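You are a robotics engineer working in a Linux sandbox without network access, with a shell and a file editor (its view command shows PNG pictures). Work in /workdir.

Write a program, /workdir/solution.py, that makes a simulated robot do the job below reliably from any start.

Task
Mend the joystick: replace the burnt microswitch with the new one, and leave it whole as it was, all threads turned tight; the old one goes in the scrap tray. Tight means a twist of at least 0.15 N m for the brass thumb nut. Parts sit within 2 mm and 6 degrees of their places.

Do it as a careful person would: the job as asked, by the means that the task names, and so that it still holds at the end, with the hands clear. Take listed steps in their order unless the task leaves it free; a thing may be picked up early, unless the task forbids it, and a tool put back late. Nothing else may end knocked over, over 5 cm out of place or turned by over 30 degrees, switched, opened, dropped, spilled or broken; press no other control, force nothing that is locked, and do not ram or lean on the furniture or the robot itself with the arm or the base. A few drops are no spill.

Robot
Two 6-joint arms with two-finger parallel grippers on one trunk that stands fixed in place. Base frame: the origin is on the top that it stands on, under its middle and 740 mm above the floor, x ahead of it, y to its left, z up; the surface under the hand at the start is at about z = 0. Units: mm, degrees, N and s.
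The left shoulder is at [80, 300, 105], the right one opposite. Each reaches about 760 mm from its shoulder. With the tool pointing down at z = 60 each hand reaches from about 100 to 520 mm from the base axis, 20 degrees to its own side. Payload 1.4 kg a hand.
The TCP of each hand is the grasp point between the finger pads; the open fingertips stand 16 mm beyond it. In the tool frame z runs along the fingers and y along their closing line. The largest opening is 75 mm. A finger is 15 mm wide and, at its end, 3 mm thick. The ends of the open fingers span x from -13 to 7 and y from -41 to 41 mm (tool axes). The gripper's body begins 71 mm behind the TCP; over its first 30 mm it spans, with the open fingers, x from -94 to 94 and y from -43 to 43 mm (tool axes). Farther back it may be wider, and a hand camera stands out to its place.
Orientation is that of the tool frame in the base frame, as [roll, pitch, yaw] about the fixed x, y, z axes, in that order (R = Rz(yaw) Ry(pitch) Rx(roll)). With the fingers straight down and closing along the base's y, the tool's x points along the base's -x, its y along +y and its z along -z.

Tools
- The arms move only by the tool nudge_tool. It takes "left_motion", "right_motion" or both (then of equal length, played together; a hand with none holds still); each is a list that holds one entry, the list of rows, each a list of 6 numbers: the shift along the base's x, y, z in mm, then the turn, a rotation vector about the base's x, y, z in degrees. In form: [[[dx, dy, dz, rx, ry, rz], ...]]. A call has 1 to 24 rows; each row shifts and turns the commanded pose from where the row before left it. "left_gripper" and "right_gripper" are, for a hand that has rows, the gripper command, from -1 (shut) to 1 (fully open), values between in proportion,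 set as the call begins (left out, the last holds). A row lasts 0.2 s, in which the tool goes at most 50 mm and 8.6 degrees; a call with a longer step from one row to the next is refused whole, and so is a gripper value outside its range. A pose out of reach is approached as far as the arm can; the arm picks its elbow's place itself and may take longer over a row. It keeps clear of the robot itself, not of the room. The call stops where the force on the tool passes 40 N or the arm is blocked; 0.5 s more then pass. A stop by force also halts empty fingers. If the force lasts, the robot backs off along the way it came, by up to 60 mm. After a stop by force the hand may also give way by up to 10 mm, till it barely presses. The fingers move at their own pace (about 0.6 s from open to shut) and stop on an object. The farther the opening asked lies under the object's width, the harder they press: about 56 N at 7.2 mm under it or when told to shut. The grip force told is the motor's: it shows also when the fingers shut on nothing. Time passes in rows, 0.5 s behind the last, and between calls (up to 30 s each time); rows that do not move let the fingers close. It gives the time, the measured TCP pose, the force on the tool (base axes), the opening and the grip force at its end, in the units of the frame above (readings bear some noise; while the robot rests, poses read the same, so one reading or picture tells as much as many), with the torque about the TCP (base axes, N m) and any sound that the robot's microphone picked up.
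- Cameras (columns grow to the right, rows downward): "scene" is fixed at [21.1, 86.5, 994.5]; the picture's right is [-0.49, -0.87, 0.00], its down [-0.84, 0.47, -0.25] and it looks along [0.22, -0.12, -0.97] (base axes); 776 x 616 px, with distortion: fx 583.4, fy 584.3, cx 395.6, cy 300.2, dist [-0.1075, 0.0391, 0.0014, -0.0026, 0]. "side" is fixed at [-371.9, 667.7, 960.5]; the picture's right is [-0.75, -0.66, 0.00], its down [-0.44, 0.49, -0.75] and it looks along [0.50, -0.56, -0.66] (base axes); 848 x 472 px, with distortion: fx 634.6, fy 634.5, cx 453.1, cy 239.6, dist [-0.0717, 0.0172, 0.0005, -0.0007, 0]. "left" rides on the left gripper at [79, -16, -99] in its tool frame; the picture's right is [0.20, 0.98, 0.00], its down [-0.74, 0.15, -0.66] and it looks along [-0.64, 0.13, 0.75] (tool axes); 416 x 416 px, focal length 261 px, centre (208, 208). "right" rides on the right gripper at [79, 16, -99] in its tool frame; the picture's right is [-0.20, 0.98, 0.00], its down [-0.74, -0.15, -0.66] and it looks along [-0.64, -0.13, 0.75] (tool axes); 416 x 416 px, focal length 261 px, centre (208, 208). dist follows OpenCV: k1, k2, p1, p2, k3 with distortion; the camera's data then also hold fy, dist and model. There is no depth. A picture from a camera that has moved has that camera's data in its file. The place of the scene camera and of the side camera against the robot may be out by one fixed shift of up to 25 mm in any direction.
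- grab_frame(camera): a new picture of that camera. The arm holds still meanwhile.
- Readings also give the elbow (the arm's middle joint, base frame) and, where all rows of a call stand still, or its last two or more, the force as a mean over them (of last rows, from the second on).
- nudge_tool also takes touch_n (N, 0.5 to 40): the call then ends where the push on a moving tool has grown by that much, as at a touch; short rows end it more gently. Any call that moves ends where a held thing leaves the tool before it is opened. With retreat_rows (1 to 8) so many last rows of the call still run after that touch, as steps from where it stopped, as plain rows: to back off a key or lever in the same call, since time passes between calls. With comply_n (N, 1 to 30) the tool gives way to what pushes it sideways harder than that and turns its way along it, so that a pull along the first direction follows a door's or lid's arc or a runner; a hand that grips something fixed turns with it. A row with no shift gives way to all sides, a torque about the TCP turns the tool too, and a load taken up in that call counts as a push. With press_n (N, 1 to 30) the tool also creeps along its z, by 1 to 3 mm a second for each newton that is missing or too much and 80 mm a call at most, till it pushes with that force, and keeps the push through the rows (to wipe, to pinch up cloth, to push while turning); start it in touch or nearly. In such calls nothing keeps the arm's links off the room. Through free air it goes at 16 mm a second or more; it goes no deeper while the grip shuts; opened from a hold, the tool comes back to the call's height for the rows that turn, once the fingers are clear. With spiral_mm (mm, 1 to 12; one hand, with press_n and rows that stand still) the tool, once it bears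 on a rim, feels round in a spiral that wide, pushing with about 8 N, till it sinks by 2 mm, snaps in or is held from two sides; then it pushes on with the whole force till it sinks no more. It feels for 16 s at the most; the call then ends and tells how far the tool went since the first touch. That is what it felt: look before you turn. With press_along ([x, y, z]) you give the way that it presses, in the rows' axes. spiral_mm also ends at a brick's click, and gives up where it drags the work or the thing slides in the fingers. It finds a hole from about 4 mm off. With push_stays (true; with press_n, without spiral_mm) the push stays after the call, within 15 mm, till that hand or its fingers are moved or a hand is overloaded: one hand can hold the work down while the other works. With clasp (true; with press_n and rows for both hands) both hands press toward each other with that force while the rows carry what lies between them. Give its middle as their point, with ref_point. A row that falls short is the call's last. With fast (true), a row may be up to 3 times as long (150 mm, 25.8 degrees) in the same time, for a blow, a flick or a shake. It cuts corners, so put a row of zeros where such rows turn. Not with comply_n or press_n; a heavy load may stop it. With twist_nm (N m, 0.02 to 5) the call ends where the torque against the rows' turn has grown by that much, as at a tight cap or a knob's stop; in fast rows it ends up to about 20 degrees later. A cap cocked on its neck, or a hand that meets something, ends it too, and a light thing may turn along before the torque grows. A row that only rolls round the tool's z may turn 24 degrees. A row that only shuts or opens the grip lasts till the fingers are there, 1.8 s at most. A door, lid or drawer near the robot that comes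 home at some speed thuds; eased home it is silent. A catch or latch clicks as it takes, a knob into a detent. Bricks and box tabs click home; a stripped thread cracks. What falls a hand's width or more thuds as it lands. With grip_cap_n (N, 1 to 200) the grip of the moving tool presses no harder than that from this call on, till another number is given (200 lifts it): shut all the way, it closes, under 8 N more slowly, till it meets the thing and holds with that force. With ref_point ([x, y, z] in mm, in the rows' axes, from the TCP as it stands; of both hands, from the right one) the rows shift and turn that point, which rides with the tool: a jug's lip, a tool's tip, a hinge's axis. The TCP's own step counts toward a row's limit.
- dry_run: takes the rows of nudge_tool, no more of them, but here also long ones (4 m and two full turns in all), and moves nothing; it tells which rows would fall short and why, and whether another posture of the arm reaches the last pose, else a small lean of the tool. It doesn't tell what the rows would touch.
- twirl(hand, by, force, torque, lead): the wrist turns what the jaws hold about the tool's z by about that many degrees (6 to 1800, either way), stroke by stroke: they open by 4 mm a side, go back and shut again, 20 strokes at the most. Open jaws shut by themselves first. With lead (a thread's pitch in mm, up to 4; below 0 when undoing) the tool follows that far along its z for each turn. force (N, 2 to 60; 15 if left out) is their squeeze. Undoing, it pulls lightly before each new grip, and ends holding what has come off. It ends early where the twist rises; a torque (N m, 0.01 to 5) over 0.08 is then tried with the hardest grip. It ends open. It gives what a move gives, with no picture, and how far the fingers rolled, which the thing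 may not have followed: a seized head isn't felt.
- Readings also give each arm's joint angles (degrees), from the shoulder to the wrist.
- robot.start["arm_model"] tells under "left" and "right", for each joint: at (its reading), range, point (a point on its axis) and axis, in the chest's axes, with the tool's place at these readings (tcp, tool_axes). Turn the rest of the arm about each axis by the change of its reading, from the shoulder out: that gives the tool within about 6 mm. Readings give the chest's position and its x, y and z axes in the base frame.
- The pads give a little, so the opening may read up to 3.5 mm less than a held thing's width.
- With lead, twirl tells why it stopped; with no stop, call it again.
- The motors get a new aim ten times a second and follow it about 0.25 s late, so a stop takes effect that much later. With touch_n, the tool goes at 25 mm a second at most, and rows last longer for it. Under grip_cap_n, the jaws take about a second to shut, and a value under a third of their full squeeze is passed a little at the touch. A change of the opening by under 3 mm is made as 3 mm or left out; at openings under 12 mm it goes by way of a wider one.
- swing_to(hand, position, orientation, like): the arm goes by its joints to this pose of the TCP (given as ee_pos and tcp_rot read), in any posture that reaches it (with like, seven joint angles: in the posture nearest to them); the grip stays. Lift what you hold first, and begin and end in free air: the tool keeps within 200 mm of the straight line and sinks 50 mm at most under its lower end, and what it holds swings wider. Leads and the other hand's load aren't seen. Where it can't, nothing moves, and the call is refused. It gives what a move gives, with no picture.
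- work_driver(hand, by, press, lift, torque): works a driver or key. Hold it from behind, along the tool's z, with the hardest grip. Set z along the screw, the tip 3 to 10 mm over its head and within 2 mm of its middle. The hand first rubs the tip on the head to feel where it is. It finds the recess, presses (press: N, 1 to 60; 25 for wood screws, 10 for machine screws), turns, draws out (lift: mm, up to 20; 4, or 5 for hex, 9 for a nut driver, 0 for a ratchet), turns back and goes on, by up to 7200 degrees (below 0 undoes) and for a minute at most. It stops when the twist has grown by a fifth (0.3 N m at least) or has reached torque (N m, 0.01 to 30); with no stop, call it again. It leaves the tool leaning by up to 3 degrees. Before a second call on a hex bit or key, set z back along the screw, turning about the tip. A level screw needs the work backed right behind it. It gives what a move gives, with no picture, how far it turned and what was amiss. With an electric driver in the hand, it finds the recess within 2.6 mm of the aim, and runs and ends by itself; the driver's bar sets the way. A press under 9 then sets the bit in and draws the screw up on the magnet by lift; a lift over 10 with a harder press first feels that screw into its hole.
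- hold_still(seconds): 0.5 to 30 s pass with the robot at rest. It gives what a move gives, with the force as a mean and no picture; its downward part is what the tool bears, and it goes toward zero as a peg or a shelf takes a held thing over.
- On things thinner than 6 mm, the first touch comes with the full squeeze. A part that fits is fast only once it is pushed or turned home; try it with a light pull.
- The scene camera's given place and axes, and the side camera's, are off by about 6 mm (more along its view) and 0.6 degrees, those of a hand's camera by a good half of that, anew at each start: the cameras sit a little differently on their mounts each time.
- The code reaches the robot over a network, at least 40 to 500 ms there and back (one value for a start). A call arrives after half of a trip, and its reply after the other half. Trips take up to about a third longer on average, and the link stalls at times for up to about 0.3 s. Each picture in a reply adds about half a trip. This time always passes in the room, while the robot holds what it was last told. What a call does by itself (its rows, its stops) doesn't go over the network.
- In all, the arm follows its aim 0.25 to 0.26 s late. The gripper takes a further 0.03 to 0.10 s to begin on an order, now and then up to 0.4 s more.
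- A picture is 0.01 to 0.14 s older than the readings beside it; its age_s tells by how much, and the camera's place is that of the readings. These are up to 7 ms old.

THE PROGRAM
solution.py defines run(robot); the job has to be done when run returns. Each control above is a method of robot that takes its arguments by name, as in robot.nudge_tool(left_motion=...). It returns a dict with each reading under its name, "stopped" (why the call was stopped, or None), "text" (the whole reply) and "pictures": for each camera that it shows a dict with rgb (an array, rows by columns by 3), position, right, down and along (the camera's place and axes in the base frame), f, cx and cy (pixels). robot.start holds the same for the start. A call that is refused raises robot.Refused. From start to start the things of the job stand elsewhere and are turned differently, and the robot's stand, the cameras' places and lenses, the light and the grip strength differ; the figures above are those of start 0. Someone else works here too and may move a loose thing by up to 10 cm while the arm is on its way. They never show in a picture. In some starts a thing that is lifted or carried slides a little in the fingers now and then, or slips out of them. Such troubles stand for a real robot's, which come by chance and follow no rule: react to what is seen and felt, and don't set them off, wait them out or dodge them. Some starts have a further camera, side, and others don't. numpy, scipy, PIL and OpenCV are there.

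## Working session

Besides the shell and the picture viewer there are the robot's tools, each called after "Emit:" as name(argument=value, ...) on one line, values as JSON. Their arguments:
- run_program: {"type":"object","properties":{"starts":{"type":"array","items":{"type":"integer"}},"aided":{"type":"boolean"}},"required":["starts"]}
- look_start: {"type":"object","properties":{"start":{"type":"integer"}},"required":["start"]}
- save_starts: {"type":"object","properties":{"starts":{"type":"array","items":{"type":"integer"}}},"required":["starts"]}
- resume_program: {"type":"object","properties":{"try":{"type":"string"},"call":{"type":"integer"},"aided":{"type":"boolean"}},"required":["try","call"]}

Start 0 reads:
time_s: 0.0
left_ee_pos: [396.6, 296.4, 115.3]
left_tcp_rot: [-179.8, -0.9, -179.9]
left_contact_force: [-0.2, -0.8, 0.0]
left_ft_torque: [-0.02, 0.0, 0.02]
left_grip_width: 74.9
left_gripper_force: 0.1
left_joint angles: [0.4, 25.2, 0.0, 76.1, 79.6, 89.8, 0.6]
left_elbow: [191.9, 299.2, 344.1]
right_ee_pos: [397.4, -295.9, 120.4]
right_tcp_rot: [179.7, -1.7, -179.8]
right_contact_force: [0.1, 0.9, 0.8]
right_ft_torque: [0.0, 0.01, 0.02]
right_grip_width: 74.9
right_gripper_force: 0.1
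right_joint angles: [0.5, 26.3, 0.0, 73.5, 81.9, 89.6, 0.3]
right_elbow: [197.0, -299.0, 342.0]
chest position: [-0.0, 0.0, 105.1]
chest axes: [[1.0, 0.0, 0.0], [0.0, 1.0, 0.0], [0.0, 0.0, 1.0]]
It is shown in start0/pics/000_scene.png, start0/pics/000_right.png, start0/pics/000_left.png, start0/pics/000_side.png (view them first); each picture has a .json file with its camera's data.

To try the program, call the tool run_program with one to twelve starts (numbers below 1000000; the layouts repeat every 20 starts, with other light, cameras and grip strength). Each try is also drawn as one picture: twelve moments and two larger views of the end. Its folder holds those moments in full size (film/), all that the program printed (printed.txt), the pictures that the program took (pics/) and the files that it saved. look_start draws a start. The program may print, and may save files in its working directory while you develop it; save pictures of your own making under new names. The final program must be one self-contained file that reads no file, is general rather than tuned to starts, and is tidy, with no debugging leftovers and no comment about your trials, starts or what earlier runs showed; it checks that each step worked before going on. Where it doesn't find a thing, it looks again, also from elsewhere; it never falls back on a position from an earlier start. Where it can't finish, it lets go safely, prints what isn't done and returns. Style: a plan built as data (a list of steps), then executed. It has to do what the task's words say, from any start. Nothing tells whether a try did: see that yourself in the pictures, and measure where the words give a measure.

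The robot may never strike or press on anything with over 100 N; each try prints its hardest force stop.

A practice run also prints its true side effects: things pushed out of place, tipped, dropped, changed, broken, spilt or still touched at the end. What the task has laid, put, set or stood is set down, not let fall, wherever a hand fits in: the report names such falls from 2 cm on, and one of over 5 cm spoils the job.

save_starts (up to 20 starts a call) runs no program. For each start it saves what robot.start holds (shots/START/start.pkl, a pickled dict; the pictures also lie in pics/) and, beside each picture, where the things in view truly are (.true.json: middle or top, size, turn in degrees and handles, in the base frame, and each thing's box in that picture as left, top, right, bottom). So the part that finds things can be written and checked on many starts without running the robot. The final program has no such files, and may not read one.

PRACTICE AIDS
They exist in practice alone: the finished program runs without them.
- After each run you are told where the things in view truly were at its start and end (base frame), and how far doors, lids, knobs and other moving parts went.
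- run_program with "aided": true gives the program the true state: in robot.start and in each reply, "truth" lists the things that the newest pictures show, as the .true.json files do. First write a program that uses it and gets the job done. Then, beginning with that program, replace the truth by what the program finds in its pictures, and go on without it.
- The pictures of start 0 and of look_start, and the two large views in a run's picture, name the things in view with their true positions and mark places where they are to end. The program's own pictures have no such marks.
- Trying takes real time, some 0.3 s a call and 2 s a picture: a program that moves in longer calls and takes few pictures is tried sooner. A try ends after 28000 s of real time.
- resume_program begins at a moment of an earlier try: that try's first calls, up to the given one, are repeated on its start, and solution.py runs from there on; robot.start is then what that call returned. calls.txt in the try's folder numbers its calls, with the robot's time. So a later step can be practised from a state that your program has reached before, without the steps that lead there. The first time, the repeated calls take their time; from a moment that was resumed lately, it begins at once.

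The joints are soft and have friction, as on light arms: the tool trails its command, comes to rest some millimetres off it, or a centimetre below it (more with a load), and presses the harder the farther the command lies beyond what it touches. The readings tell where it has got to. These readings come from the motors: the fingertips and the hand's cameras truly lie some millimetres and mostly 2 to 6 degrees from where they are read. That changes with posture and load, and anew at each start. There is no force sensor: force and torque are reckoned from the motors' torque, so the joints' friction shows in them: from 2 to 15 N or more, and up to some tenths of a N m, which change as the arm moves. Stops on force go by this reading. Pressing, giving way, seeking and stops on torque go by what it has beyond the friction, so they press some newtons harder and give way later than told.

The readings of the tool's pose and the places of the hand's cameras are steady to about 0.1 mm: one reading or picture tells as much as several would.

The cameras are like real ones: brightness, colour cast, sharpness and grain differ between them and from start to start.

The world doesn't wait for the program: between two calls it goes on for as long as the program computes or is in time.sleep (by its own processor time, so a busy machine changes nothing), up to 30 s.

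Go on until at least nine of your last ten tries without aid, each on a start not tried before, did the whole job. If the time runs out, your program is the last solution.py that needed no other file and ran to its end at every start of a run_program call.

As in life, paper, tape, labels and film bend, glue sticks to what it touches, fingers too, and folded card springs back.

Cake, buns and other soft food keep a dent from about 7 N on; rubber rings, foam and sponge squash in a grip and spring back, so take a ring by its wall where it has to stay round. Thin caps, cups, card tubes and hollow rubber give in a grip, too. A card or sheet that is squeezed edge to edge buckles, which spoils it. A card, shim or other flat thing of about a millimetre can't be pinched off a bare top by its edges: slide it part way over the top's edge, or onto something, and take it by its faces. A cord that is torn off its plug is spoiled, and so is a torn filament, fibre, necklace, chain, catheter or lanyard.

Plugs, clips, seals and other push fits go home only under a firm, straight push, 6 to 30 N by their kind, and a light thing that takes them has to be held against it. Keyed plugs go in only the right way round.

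```bash
cd /workdir; ls -laR . | head -60; for f in start0/pics/*.json; do echo $f; cat $f; echo; done; nproc; free -g; python3 --version; pip list 2>/dev/null
```

```text
.:
total 16
drwxr-xr-x  4 agent agent 4096 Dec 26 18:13 .
drwxr-xr-x 22 root  root  4096 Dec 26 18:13 ..
drwxr-xr-x  2 agent agent 4096 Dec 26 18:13 pics
drwxr-xr-x  3 agent agent 4096 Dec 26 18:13 start0

./pics:
total 8
drwxr-xr-x 2 agent agent 4096 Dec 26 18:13 .
drwxr-xr-x 4 agent agent 4096 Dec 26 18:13 ..

./start0:
total 12
drwxr-xr-x 3 agent agent 4096 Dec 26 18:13 .
drwxr-xr-x 4 agent agent 4096 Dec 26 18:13 ..
drwxr-xr-x 2 agent agent 4096 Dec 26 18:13 pics

./start0/pics:
total 1708
drwxr-xr-x 2 agent agent   4096 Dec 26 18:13 .
drwxr-xr-x 3 agent agent   4096 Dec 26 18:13 ..
-rw-r--r-- 1 agent agent    195 Jan  1  1970 000_left.json
-rw-r--r-- 1 agent agent 229219 Jan  1  1970 000_left.png
-rw-r--r-- 1 agent agent    197 Jan  1  1970 000_right.json
-rw-r--r-- 1 agent agent 210839 Jan  1  1970 000_right.png
-rw-r--r-- 1 agent agent    271 Jan  1  1970 000_scene.json
-rw-r--r-- 1 agent agent 759239 Jan  1  1970 000_scene.png
-rw-r--r-- 1 agent agent    276 Jan  1  1970 000_side.json
-rw-r--r-- 1 agent agent 519826 Jan  1  1970 000_side.png
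start0/pics/000_left.json
{"position": [319.1, 280.4, 216.4], "right": [-0.2055, 0.9787, 0.0009], "down": [0.7475, 0.1564, 0.6457], "along": [0.6317, 0.1333, -0.7636], "f": 260.7, "cx": 208.0, "cy": 208.0, "age_s": 0.109}
start0/pics/000_right.json
{"position": [321.3, -279.9, 221.3], "right": [0.1997, 0.9799, 0.0016], "down": [0.7576, -0.1555, 0.6338], "along": [0.6213, -0.1253, -0.7735], "f": 260.7, "cx": 208.0, "cy": 208.0, "age_s": 0.127}
start0/pics/000_scene.json
{"position": [21.1, 86.5, 994.5], "right": [-0.4902, -0.8716, 0.0], "down": [-0.843, 0.4741, -0.254], "along": [0.2214, -0.1245, -0.9672], "f": 583.4, "cx": 395.6, "cy": 300.2, "fy": 584.3, "dist": [-0.1075, 0.0391, 0.0014, -0.0026, 0], "model": "radial", "age_s": 0.126}
start0/pics/000_side.json
{"position": [-371.9, 667.7, 960.5], "right": [-0.7491, -0.6624, 0.0], "down": [-0.4364, 0.4935, -0.7523], "along": [0.4983, -0.5636, -0.6588], "f": 634.6, "cx": 453.1, "cy": 239.6, "fy": 634.5, "dist": [-0.0717, 0.0172, 0.0005, -0.0007, 0], "model": "radial", "age_s": 0.129}
2
               total        used        free      shared  buff/cache   available
Mem:               3           0           3           0           0           3
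Swap:              0           0           0
Python 3.13.15
```

View /workdir/start0/pics/000_scene.png

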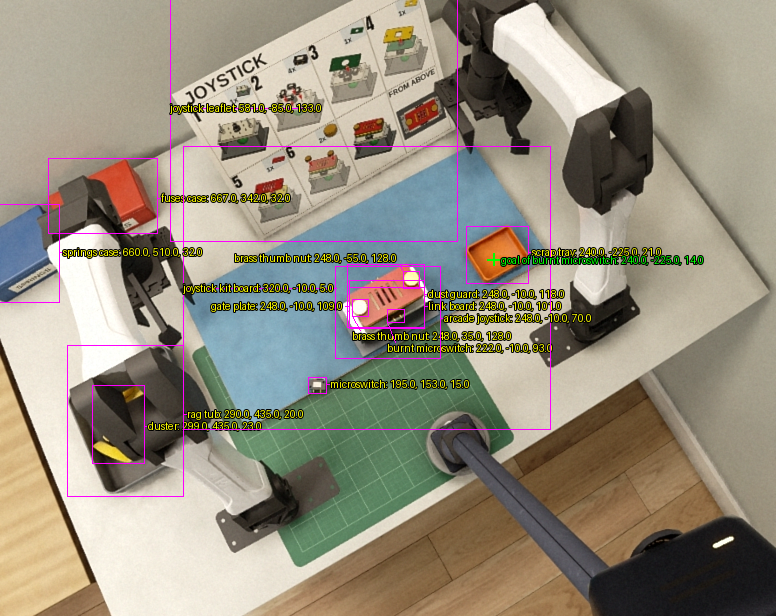

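View /workdir/start0/pics/000_right.png

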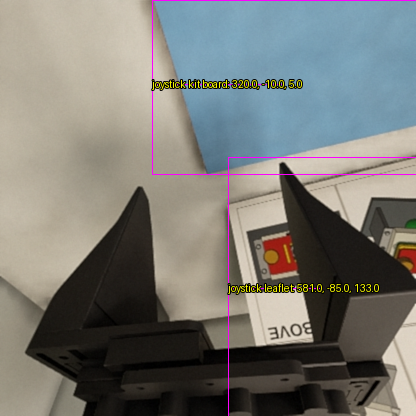

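View /workdir/start0/pics/000_left.png

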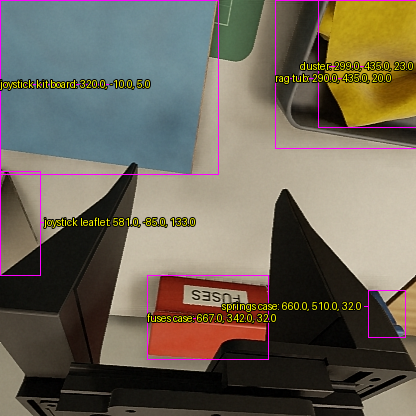

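View /workdir/start0/pics/000_side.png

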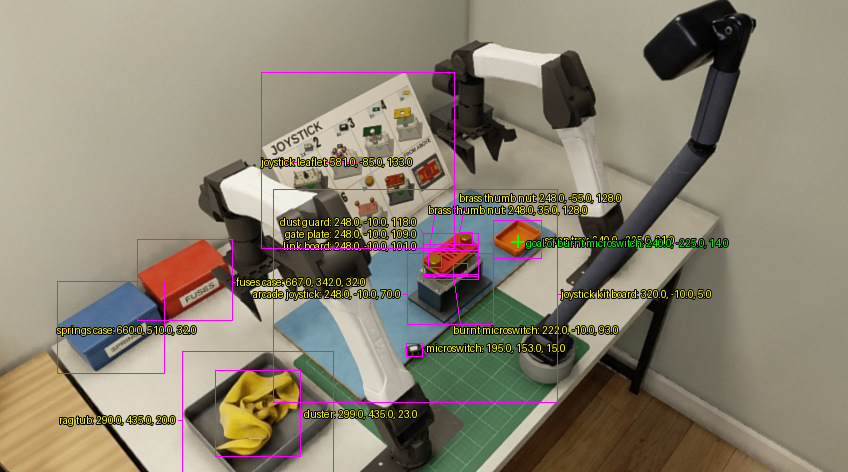

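Emit:
save_starts(starts=[0,1,2,3,4,5,6,7,8,9,10,11,12,13,14,15,16,17,18,19])

```text
shots/0: start.pkl, pics/000_scene.true.json, pics/000_right.true.json, pics/000_left.true.json, pics/000_side.true.json
shots/1: start.pkl, pics/000_scene.true.json, pics/000_right.true.json, pics/000_left.true.json, pics/000_side.true.json
shots/2: start.pkl, pics/000_scene.true.json, pics/000_right.true.json, pics/000_left.true.json, pics/000_side.true.json
shots/3: start.pkl, pics/000_scene.true.json, pics/000_right.true.json, pics/000_left.true.json, pics/000_side.true.json
shots/4: start.pkl, pics/000_scene.true.json, pics/000_right.true.json, pics/000_left.true.json, pics/000_side.true.json
shots/5: start.pkl, pics/000_scene.true.json, pics/000_right.true.json, pics/000_left.true.json, pics/000_side.true.json
shots/6: start.pkl, pics/000_scene.true.json, pics/000_right.true.json, pics/000_left.true.json, pics/000_side.true.json
shots/7: start.pkl, pics/000_scene.true.json, pics/000_right.true.json, pics/000_left.true.json, pics/000_side.true.json
shots/8: start.pkl, pics/000_scene.true.json, pics/000_right.true.json, pics/000_left.true.json, pics/000_side.true.json
shots/9: start.pkl, pics/000_scene.true.json, pics/000_right.true.json, pics/000_left.true.json, pics/000_side.true.json
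shots/10: start.pkl, pics/000_scene.true.json, pics/000_right.true.json, pics/000_left.true.json, pics/000_side.true.json
shots/11: start.pkl, pics/000_scene.true.json, pics/000_right.true.json, pics/000_left.true.json, pics/000_side.true.json
shots/12: start.pkl, pics/000_scene.true.json, pics/000_right.true.json, pics/000_left.true.json, pics/000_side.true.json
shots/13: start.pkl, pics/000_scene.true.json, pics/000_right.true.json, pics/000_left.true.json, pics/000_side.true.json
shots/14: start.pkl, pics/000_scene.true.json, pics/000_right.true.json, pics/000_left.true.json, pics/000_side.true.json
shots/15: start.pkl, pics/000_scene.true.json, pics/000_right.true.json, pics/000_left.true.json, pics/000_side.true.json
shots/16: start.pkl, pics/000_scene.true.json, pics/000_right.true.json, pics/000_left.true.json, pics/000_side.true.json
shots/17: start.pkl, pics/000_scene.true.json, pics/000_right.true.json, pics/000_left.true.json, pics/000_side.true.json
shots/18: start.pkl, pics/000_scene.true.json, pics/000_right.true.json, pics/000_left.true.json, pics/000_side.true.json
shots/19: start.pkl, pics/000_scene.true.json, pics/000_right.true.json, pics/000_left.true.json, pics/000_side.true.json
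```

```bash
cd /workdir; ls shots/0 shots/0/pics; cat shots/0/pics/000_scene.true.json; echo; python3 -c "
import pickle
d=pickle.load(open('shots/0/start.pkl','rb'))
for k,v in d.items():
    if k=='pictures':
        for c,p in v.items(): print(c,{a:(b if a!='rgb' else b.shape) for a,b in p.items()})
    else: print(k,':',v)
"; python3 -c "
import numpy, scipy, cv2, PIL; print(numpy.__version__, scipy.__version__, cv2.__version__, PIL.__version__)"; python3 -c "import matplotlib"; python3 -c "import torch"; python3 -c "import sklearn"; which gcc g++ cc
```

```text
shots/0:
pics
start.pkl

shots/0/pics:
000_left.json
000_left.png
000_left.true.json
000_right.json
000_right.png
000_right.true.json
000_scene.json
000_scene.png
000_scene.true.json
000_side.json
000_side.png
000_side.true.json
{"time_s": 0.0, "things": [{"name": "microswitch", "centre": [195.0, 153.0, 15.0], "size": [28.0, 24.0, 10.0], "yaw": 58.0, "tilt": 0, "foot_top_z": [10.0, 20.0], "box": [308, 377, 326, 393]}, {"name": "link board", "centre": [248.0, -10.0, 101.0], "size": [106.0, 56.0, 7.0], "yaw": -90.0, "tilt": 0, "foot_top_z": [98.0, 105.0], "box": [349, 287, 424, 328]}, {"name": "gate plate", "centre": [248.0, -10.0, 109.0], "size": [106.0, 56.0, 9.0], "yaw": -90.0, "tilt": 0, "foot_top_z": [105.0, 114.0], "box": [349, 280, 424, 327]}, {"name": "dust guard", "centre": [248.0, -10.0, 118.0], "size": [106.0, 56.0, 8.0], "yaw": -90.0, "tilt": 0, "foot_top_z": [114.0, 122.0], "box": [347, 264, 424, 327]}, {"name": "brass thumb nut", "centre": [248.0, 35.0, 128.0], "size": [24.0, 24.0, 13.0], "yaw": -90.0, "tilt": 0, "foot_top_z": [122.0, 135.0], "box": [352, 299, 368, 316]}, {"name": "brass thumb nut", "centre": [248.0, -55.0, 128.0], "size": [24.0, 24.0, 13.0], "yaw": -90.0, "tilt": 0, "foot_top_z":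 [121.0, 135.0], "box": [403, 271, 419, 288]}, {"name": "burnt microswitch", "centre": [222.0, -10.0, 93.0], "size": [28.0, 24.0, 10.0], "yaw": 90.0, "tilt": 0, "foot_top_z": [88.0, 98.0], "box": [387, 309, 404, 322]}, {"name": "scrap tray", "top": [240.0, -225.0, 14.0], "size": [80.0, 60.0], "yaw": -90.0}, {"name": "duster", "centre": [299.0, 435.0, 23.0], "corners": [[233.0, 476.0, 38.0], [312.0, 347.0, 24.0], [378.0, 398.0, 28.0], [287.0, 523.0, 25.0]], "top_z": 60.0, "own_corners": [[287.0, 523.0, 25.0], [280.0, 437.0, 5.0], [260.0, 379.0, 10.0], [378.0, 436.0, 6.0]], "lies_open": 0.19, "box": [92, 385, 144, 463]}, {"name": "scrap tray", "centre": [240.0, -225.0, 21.0], "size": [90.0, 70.0, 22.0], "yaw": -90.0, "tilt": 0, "foot_top_z": [10.0, 32.0], "box": [466, 226, 528, 283]}, {"name": "rag tub", "centre": [290.0, 435.0, 20.0], "size": [184.0, 184.0, 40.0], "yaw": -90.0, "tilt": 0, "foot_top_z": [0.0, 40.0], "box": [67, 345, 183, 496]}, {"name": "joystick leaflet", "centre": [581.0, -85.0, 133.0], "size": [420.0, 193.0, 265.0], "yaw": -87.0, "tilt": 0, "foot_top_z": [0.0, 265.0], "box": [170, -26, 457, 241]}, {"name": "fuses case", "centre": [667.0, 342.0, 32.0], "size": [154.0, 104.0, 64.0], "yaw": -92.0, "tilt": 0, "foot_top_z": [0.0, 64.0], "box": [48, 158, 157, 233]}, {"name": "joystick kit board", "centre": [320.0, -10.0, 5.0], "size": [600.0, 260.0, 10.0], "yaw": -90.0, "tilt": 0, "foot_top_z": [0.0, 10.0], "box": [183, 146, 550, 429]}, {"name": "arcade joystick", "centre": [248.0, -10.0, 70.0], "size": [150.0, 100.0, 119.0], "yaw": -90.0, "tilt": 0, "foot_top_z": [10.0, 129.0], "box": [335, 266, 440, 358]}, {"name": "springs case", "centre": [660.0, 510.0, 32.0], "size": [154.0, 104.0, 64.0], "yaw": -87.0, "tilt": 0, "foot_top_z": [0.0, 64.0], "box": [-12, 204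, 59, 302]}]}
stopped : None
text : time_s: 0.0
left_ee_pos: [396.6, 296.4, 115.3]
left_tcp_rot: [-179.8, -0.9, -179.9]
left_contact_force: [-0.2, -0.8, 0.0]
left_ft_torque: [-0.02, 0.0, 0.02]
left_grip_width: 74.9
left_gripper_force: 0.1
left_joint angles: [0.4, 25.2, 0.0, 76.1, 79.6, 89.8, 0.6]
left_elbow: [191.9, 299.2, 344.1]
right_ee_pos: [397.4, -295.9, 120.4]
right_tcp_rot: [179.7, -1.7, -179.8]
right_contact_force: [0.1, 0.9, 0.8]
right_ft_torque: [0.0, 0.01, 0.02]
right_grip_width: 74.9
right_gripper_force: 0.1
right_joint angles: [0.5, 26.3, 0.0, 73.5, 81.9, 89.6, 0.3]
right_elbow: [197.0, -299.0, 342.0]
chest position: [-0.0, 0.0, 105.1]
chest axes: [[1.0, 0.0, 0.0], [0.0, 1.0, 0.0], [0.0, 0.0, 1.0]]
time_s : 0.0
left_ee_pos : [396.6, 296.4, 115.3]
left_tcp_rot : [-179.8, -0.9, -179.9]
left_contact_force : [-0.2, -0.8, 0.0]
left_ft_torque : [-0.02, 0.0, 0.02]
left_grip_width : 74.9
left_gripper_force : 0.1
left_joint angles : [0.4, 25.2, 0.0, 76.1, 79.6, 89.8, 0.6]
left_elbow : [191.9, 299.2, 344.1]
right_ee_pos : [397.4, -295.9, 120.4]
right_tcp_rot : [179.7, -1.7, -179.8]
right_contact_force : [0.1, 0.9, 0.8]
right_ft_torque : [0.0, 0.01, 0.02]
right_grip_width : 74.9
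right_gripper_force : 0.1
right_joint angles : [0.5, 26.3, 0.0, 73.5, 81.9, 89.6, 0.3]
right_elbow : [197.0, -299.0, 342.0]
chest position : [-0.0, 0.0, 105.1]
chest axes : [[1.0, 0.0, 0.0], [0.0, 1.0, 0.0], [0.0, 0.0, 1.0]]
scene {'position': array([ 21.1,  86.5, 994.5]), 'right': array([-0.4902, -0.8716,  0.    ]), 'down': array([-0.843 ,  0.4741, -0.254 ]), 'along': array([ 0.2214, -0.1245, -0.9672]), 'f': 583.4, 'cx': 395.6, 'cy': 300.2, 'fy': 584.3, 'dist': array([-0.1075,  0.0391,  0.0014, -0.0026,  0.    ]), 'model': 'radial', 'age_s': 0.126, 'rgb': (616, 776, 3)}
right {'position': array([ 321.3, -279.9,  221.3]), 'right': array([0.1997, 0.9799, 0.0016]), 'down': array([ 0.7576, -0.1555,  0.6338]), 'along': array([ 0.6213, -0.1253, -0.7735]), 'f': 260.7, 'cx': 208.0, 'cy': 208.0, 'age_s': 0.127, 'rgb': (416, 416, 3)}
left {'position': array([319.1, 280.4, 216.4]), 'right': array([-2.055e-01,  9.787e-01,  9.000e-04]), 'down': array([0.7475, 0.1564, 0.6457]), 'along': array([ 0.6317,  0.1333, -0.7636]), 'f': 260.7, 'cx': 208.0, 'cy': 208.0, 'age_s': 0.109, 'rgb': (416, 416, 3)}
side {'position': array([-371.9,  667.7,  960.5]), 'right': array([-0.7491, -0.6624,  0.    ]), 'down': array([-0.4364,  0.4935, -0.7523]), 'along': array([ 0.4983, -0.5636, -0.6588]), 'f': 634.6, 'cx': 453.1, 'cy': 239.6, 'fy': 634.5, 'dist': array([-0.0717,  0.0172,  0.0005, -0.0007,  0.    ]), 'model': 'radial', 'age_s': 0.129, 'rgb': (472, 848, 3)}
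arm_model : {'left': {'at': [0.44, 25.22, 0.0, 76.07, 79.61, 89.78, 0.55], 'range': [[-148.0, 173.0], [-88.0, 118.0], [0.0, 0.0], [2.0, 175.0], [-88.0, 88.0], [2.0, 178.0], [-118.0, 118.0]], 'point': [[60.0, 300.0, -40.9], [80.0, 299.8, 0.0], [80.0, 299.8, 0.0], [192.5, 299.0, 238.9], [444.5, 297.0, 249.8], [482.8, 296.8, 175.2], [442.8, 296.9, 140.5]], 'axis': [[0.0, 0.0, -1.0], [0.0077, 1.0, 0.0], [0.0, 0.0, 0.0], [0.0077, 1.0, 0.0], [0.0077, 1.0, 0.0], [0.9999, -0.0077, -0.0156], [0.0156, 0.0037, 0.9999]], 'slides': [False, False, False, False, False, False, False], 'tcp': [396.7, 296.4, 10.2], 'tool_axes': [[-0.9999, -0.0019, 0.0156], [-0.002, 1.0, -0.0036], [-0.0156, -0.0037, -0.9999]]}, 'right': {'at': [0.47, 26.27, 0.0, 73.5, 81.94, 89.65, 0.31], 'range': [[-148.0, 173.0], [-88.0, 118.0], [0.0, 0.0], [2.0, 175.0], [-88.0, 88.0], [2.0, 178.0], [-118.0, 118.0]], 'point': [[60.0, -300.0, -40.9], [80.0, -299.8, 0.0], [80.0, -299.8, 0.0], [196.8, -298.8, 236.8], [448.5, -296.8, 254.3], [485.7, -296.5, 179.2], [445.2, -296.6, 145.1]], 'axis': [[0.0, 0.0, 1.0], [-0.0083, 1.0, 0.0], [0.0, 0.0, 0.0], [-0.0083, 1.0, 0.0], [-0.0083, 1.0, 0.0], [-0.9995, -0.0083, 0.0298], [-0.0299, 0.0059, -0.9995]], 'slides': [False, False, False, False, False, False, False], 'tcp': [397.3, -295.9, 15.5], 'tool_axes': [[-0.9996, -0.0029, 0.0299], [-0.0027, 1.0, 0.006], [-0.0299, 0.0059, -0.9995]]}}
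2.3.5 1.16.1 4.12.0 12.3.0Traceback (most recent call last):
  File "<string>", line 1, in <module>
    import matplotlib
ModuleNotFoundError: No module named 'matplotlib'
Traceback (most recent call last):
  File "<string>", line 1, in <module>
    import torch
ModuleNotFoundError: No module named 'torch'
Traceback (most recent call last):
  File "<string>", line 1, in <module>
    import sklearn
ModuleNotFoundError: No module named 'sklearn'
which: no gcc in (/usr/local/sbin:/usr/local/bin:/usr/sbin:/usr/bin:/sbin:/bin)
which: no g++ in (/usr/local/sbin:/usr/local/bin:/usr/sbin:/usr/bin:/sbin:/bin)
which: no cc in (/usr/local/sbin:/usr/local/bin:/usr/sbin:/usr/bin:/sbin:/bin)
```

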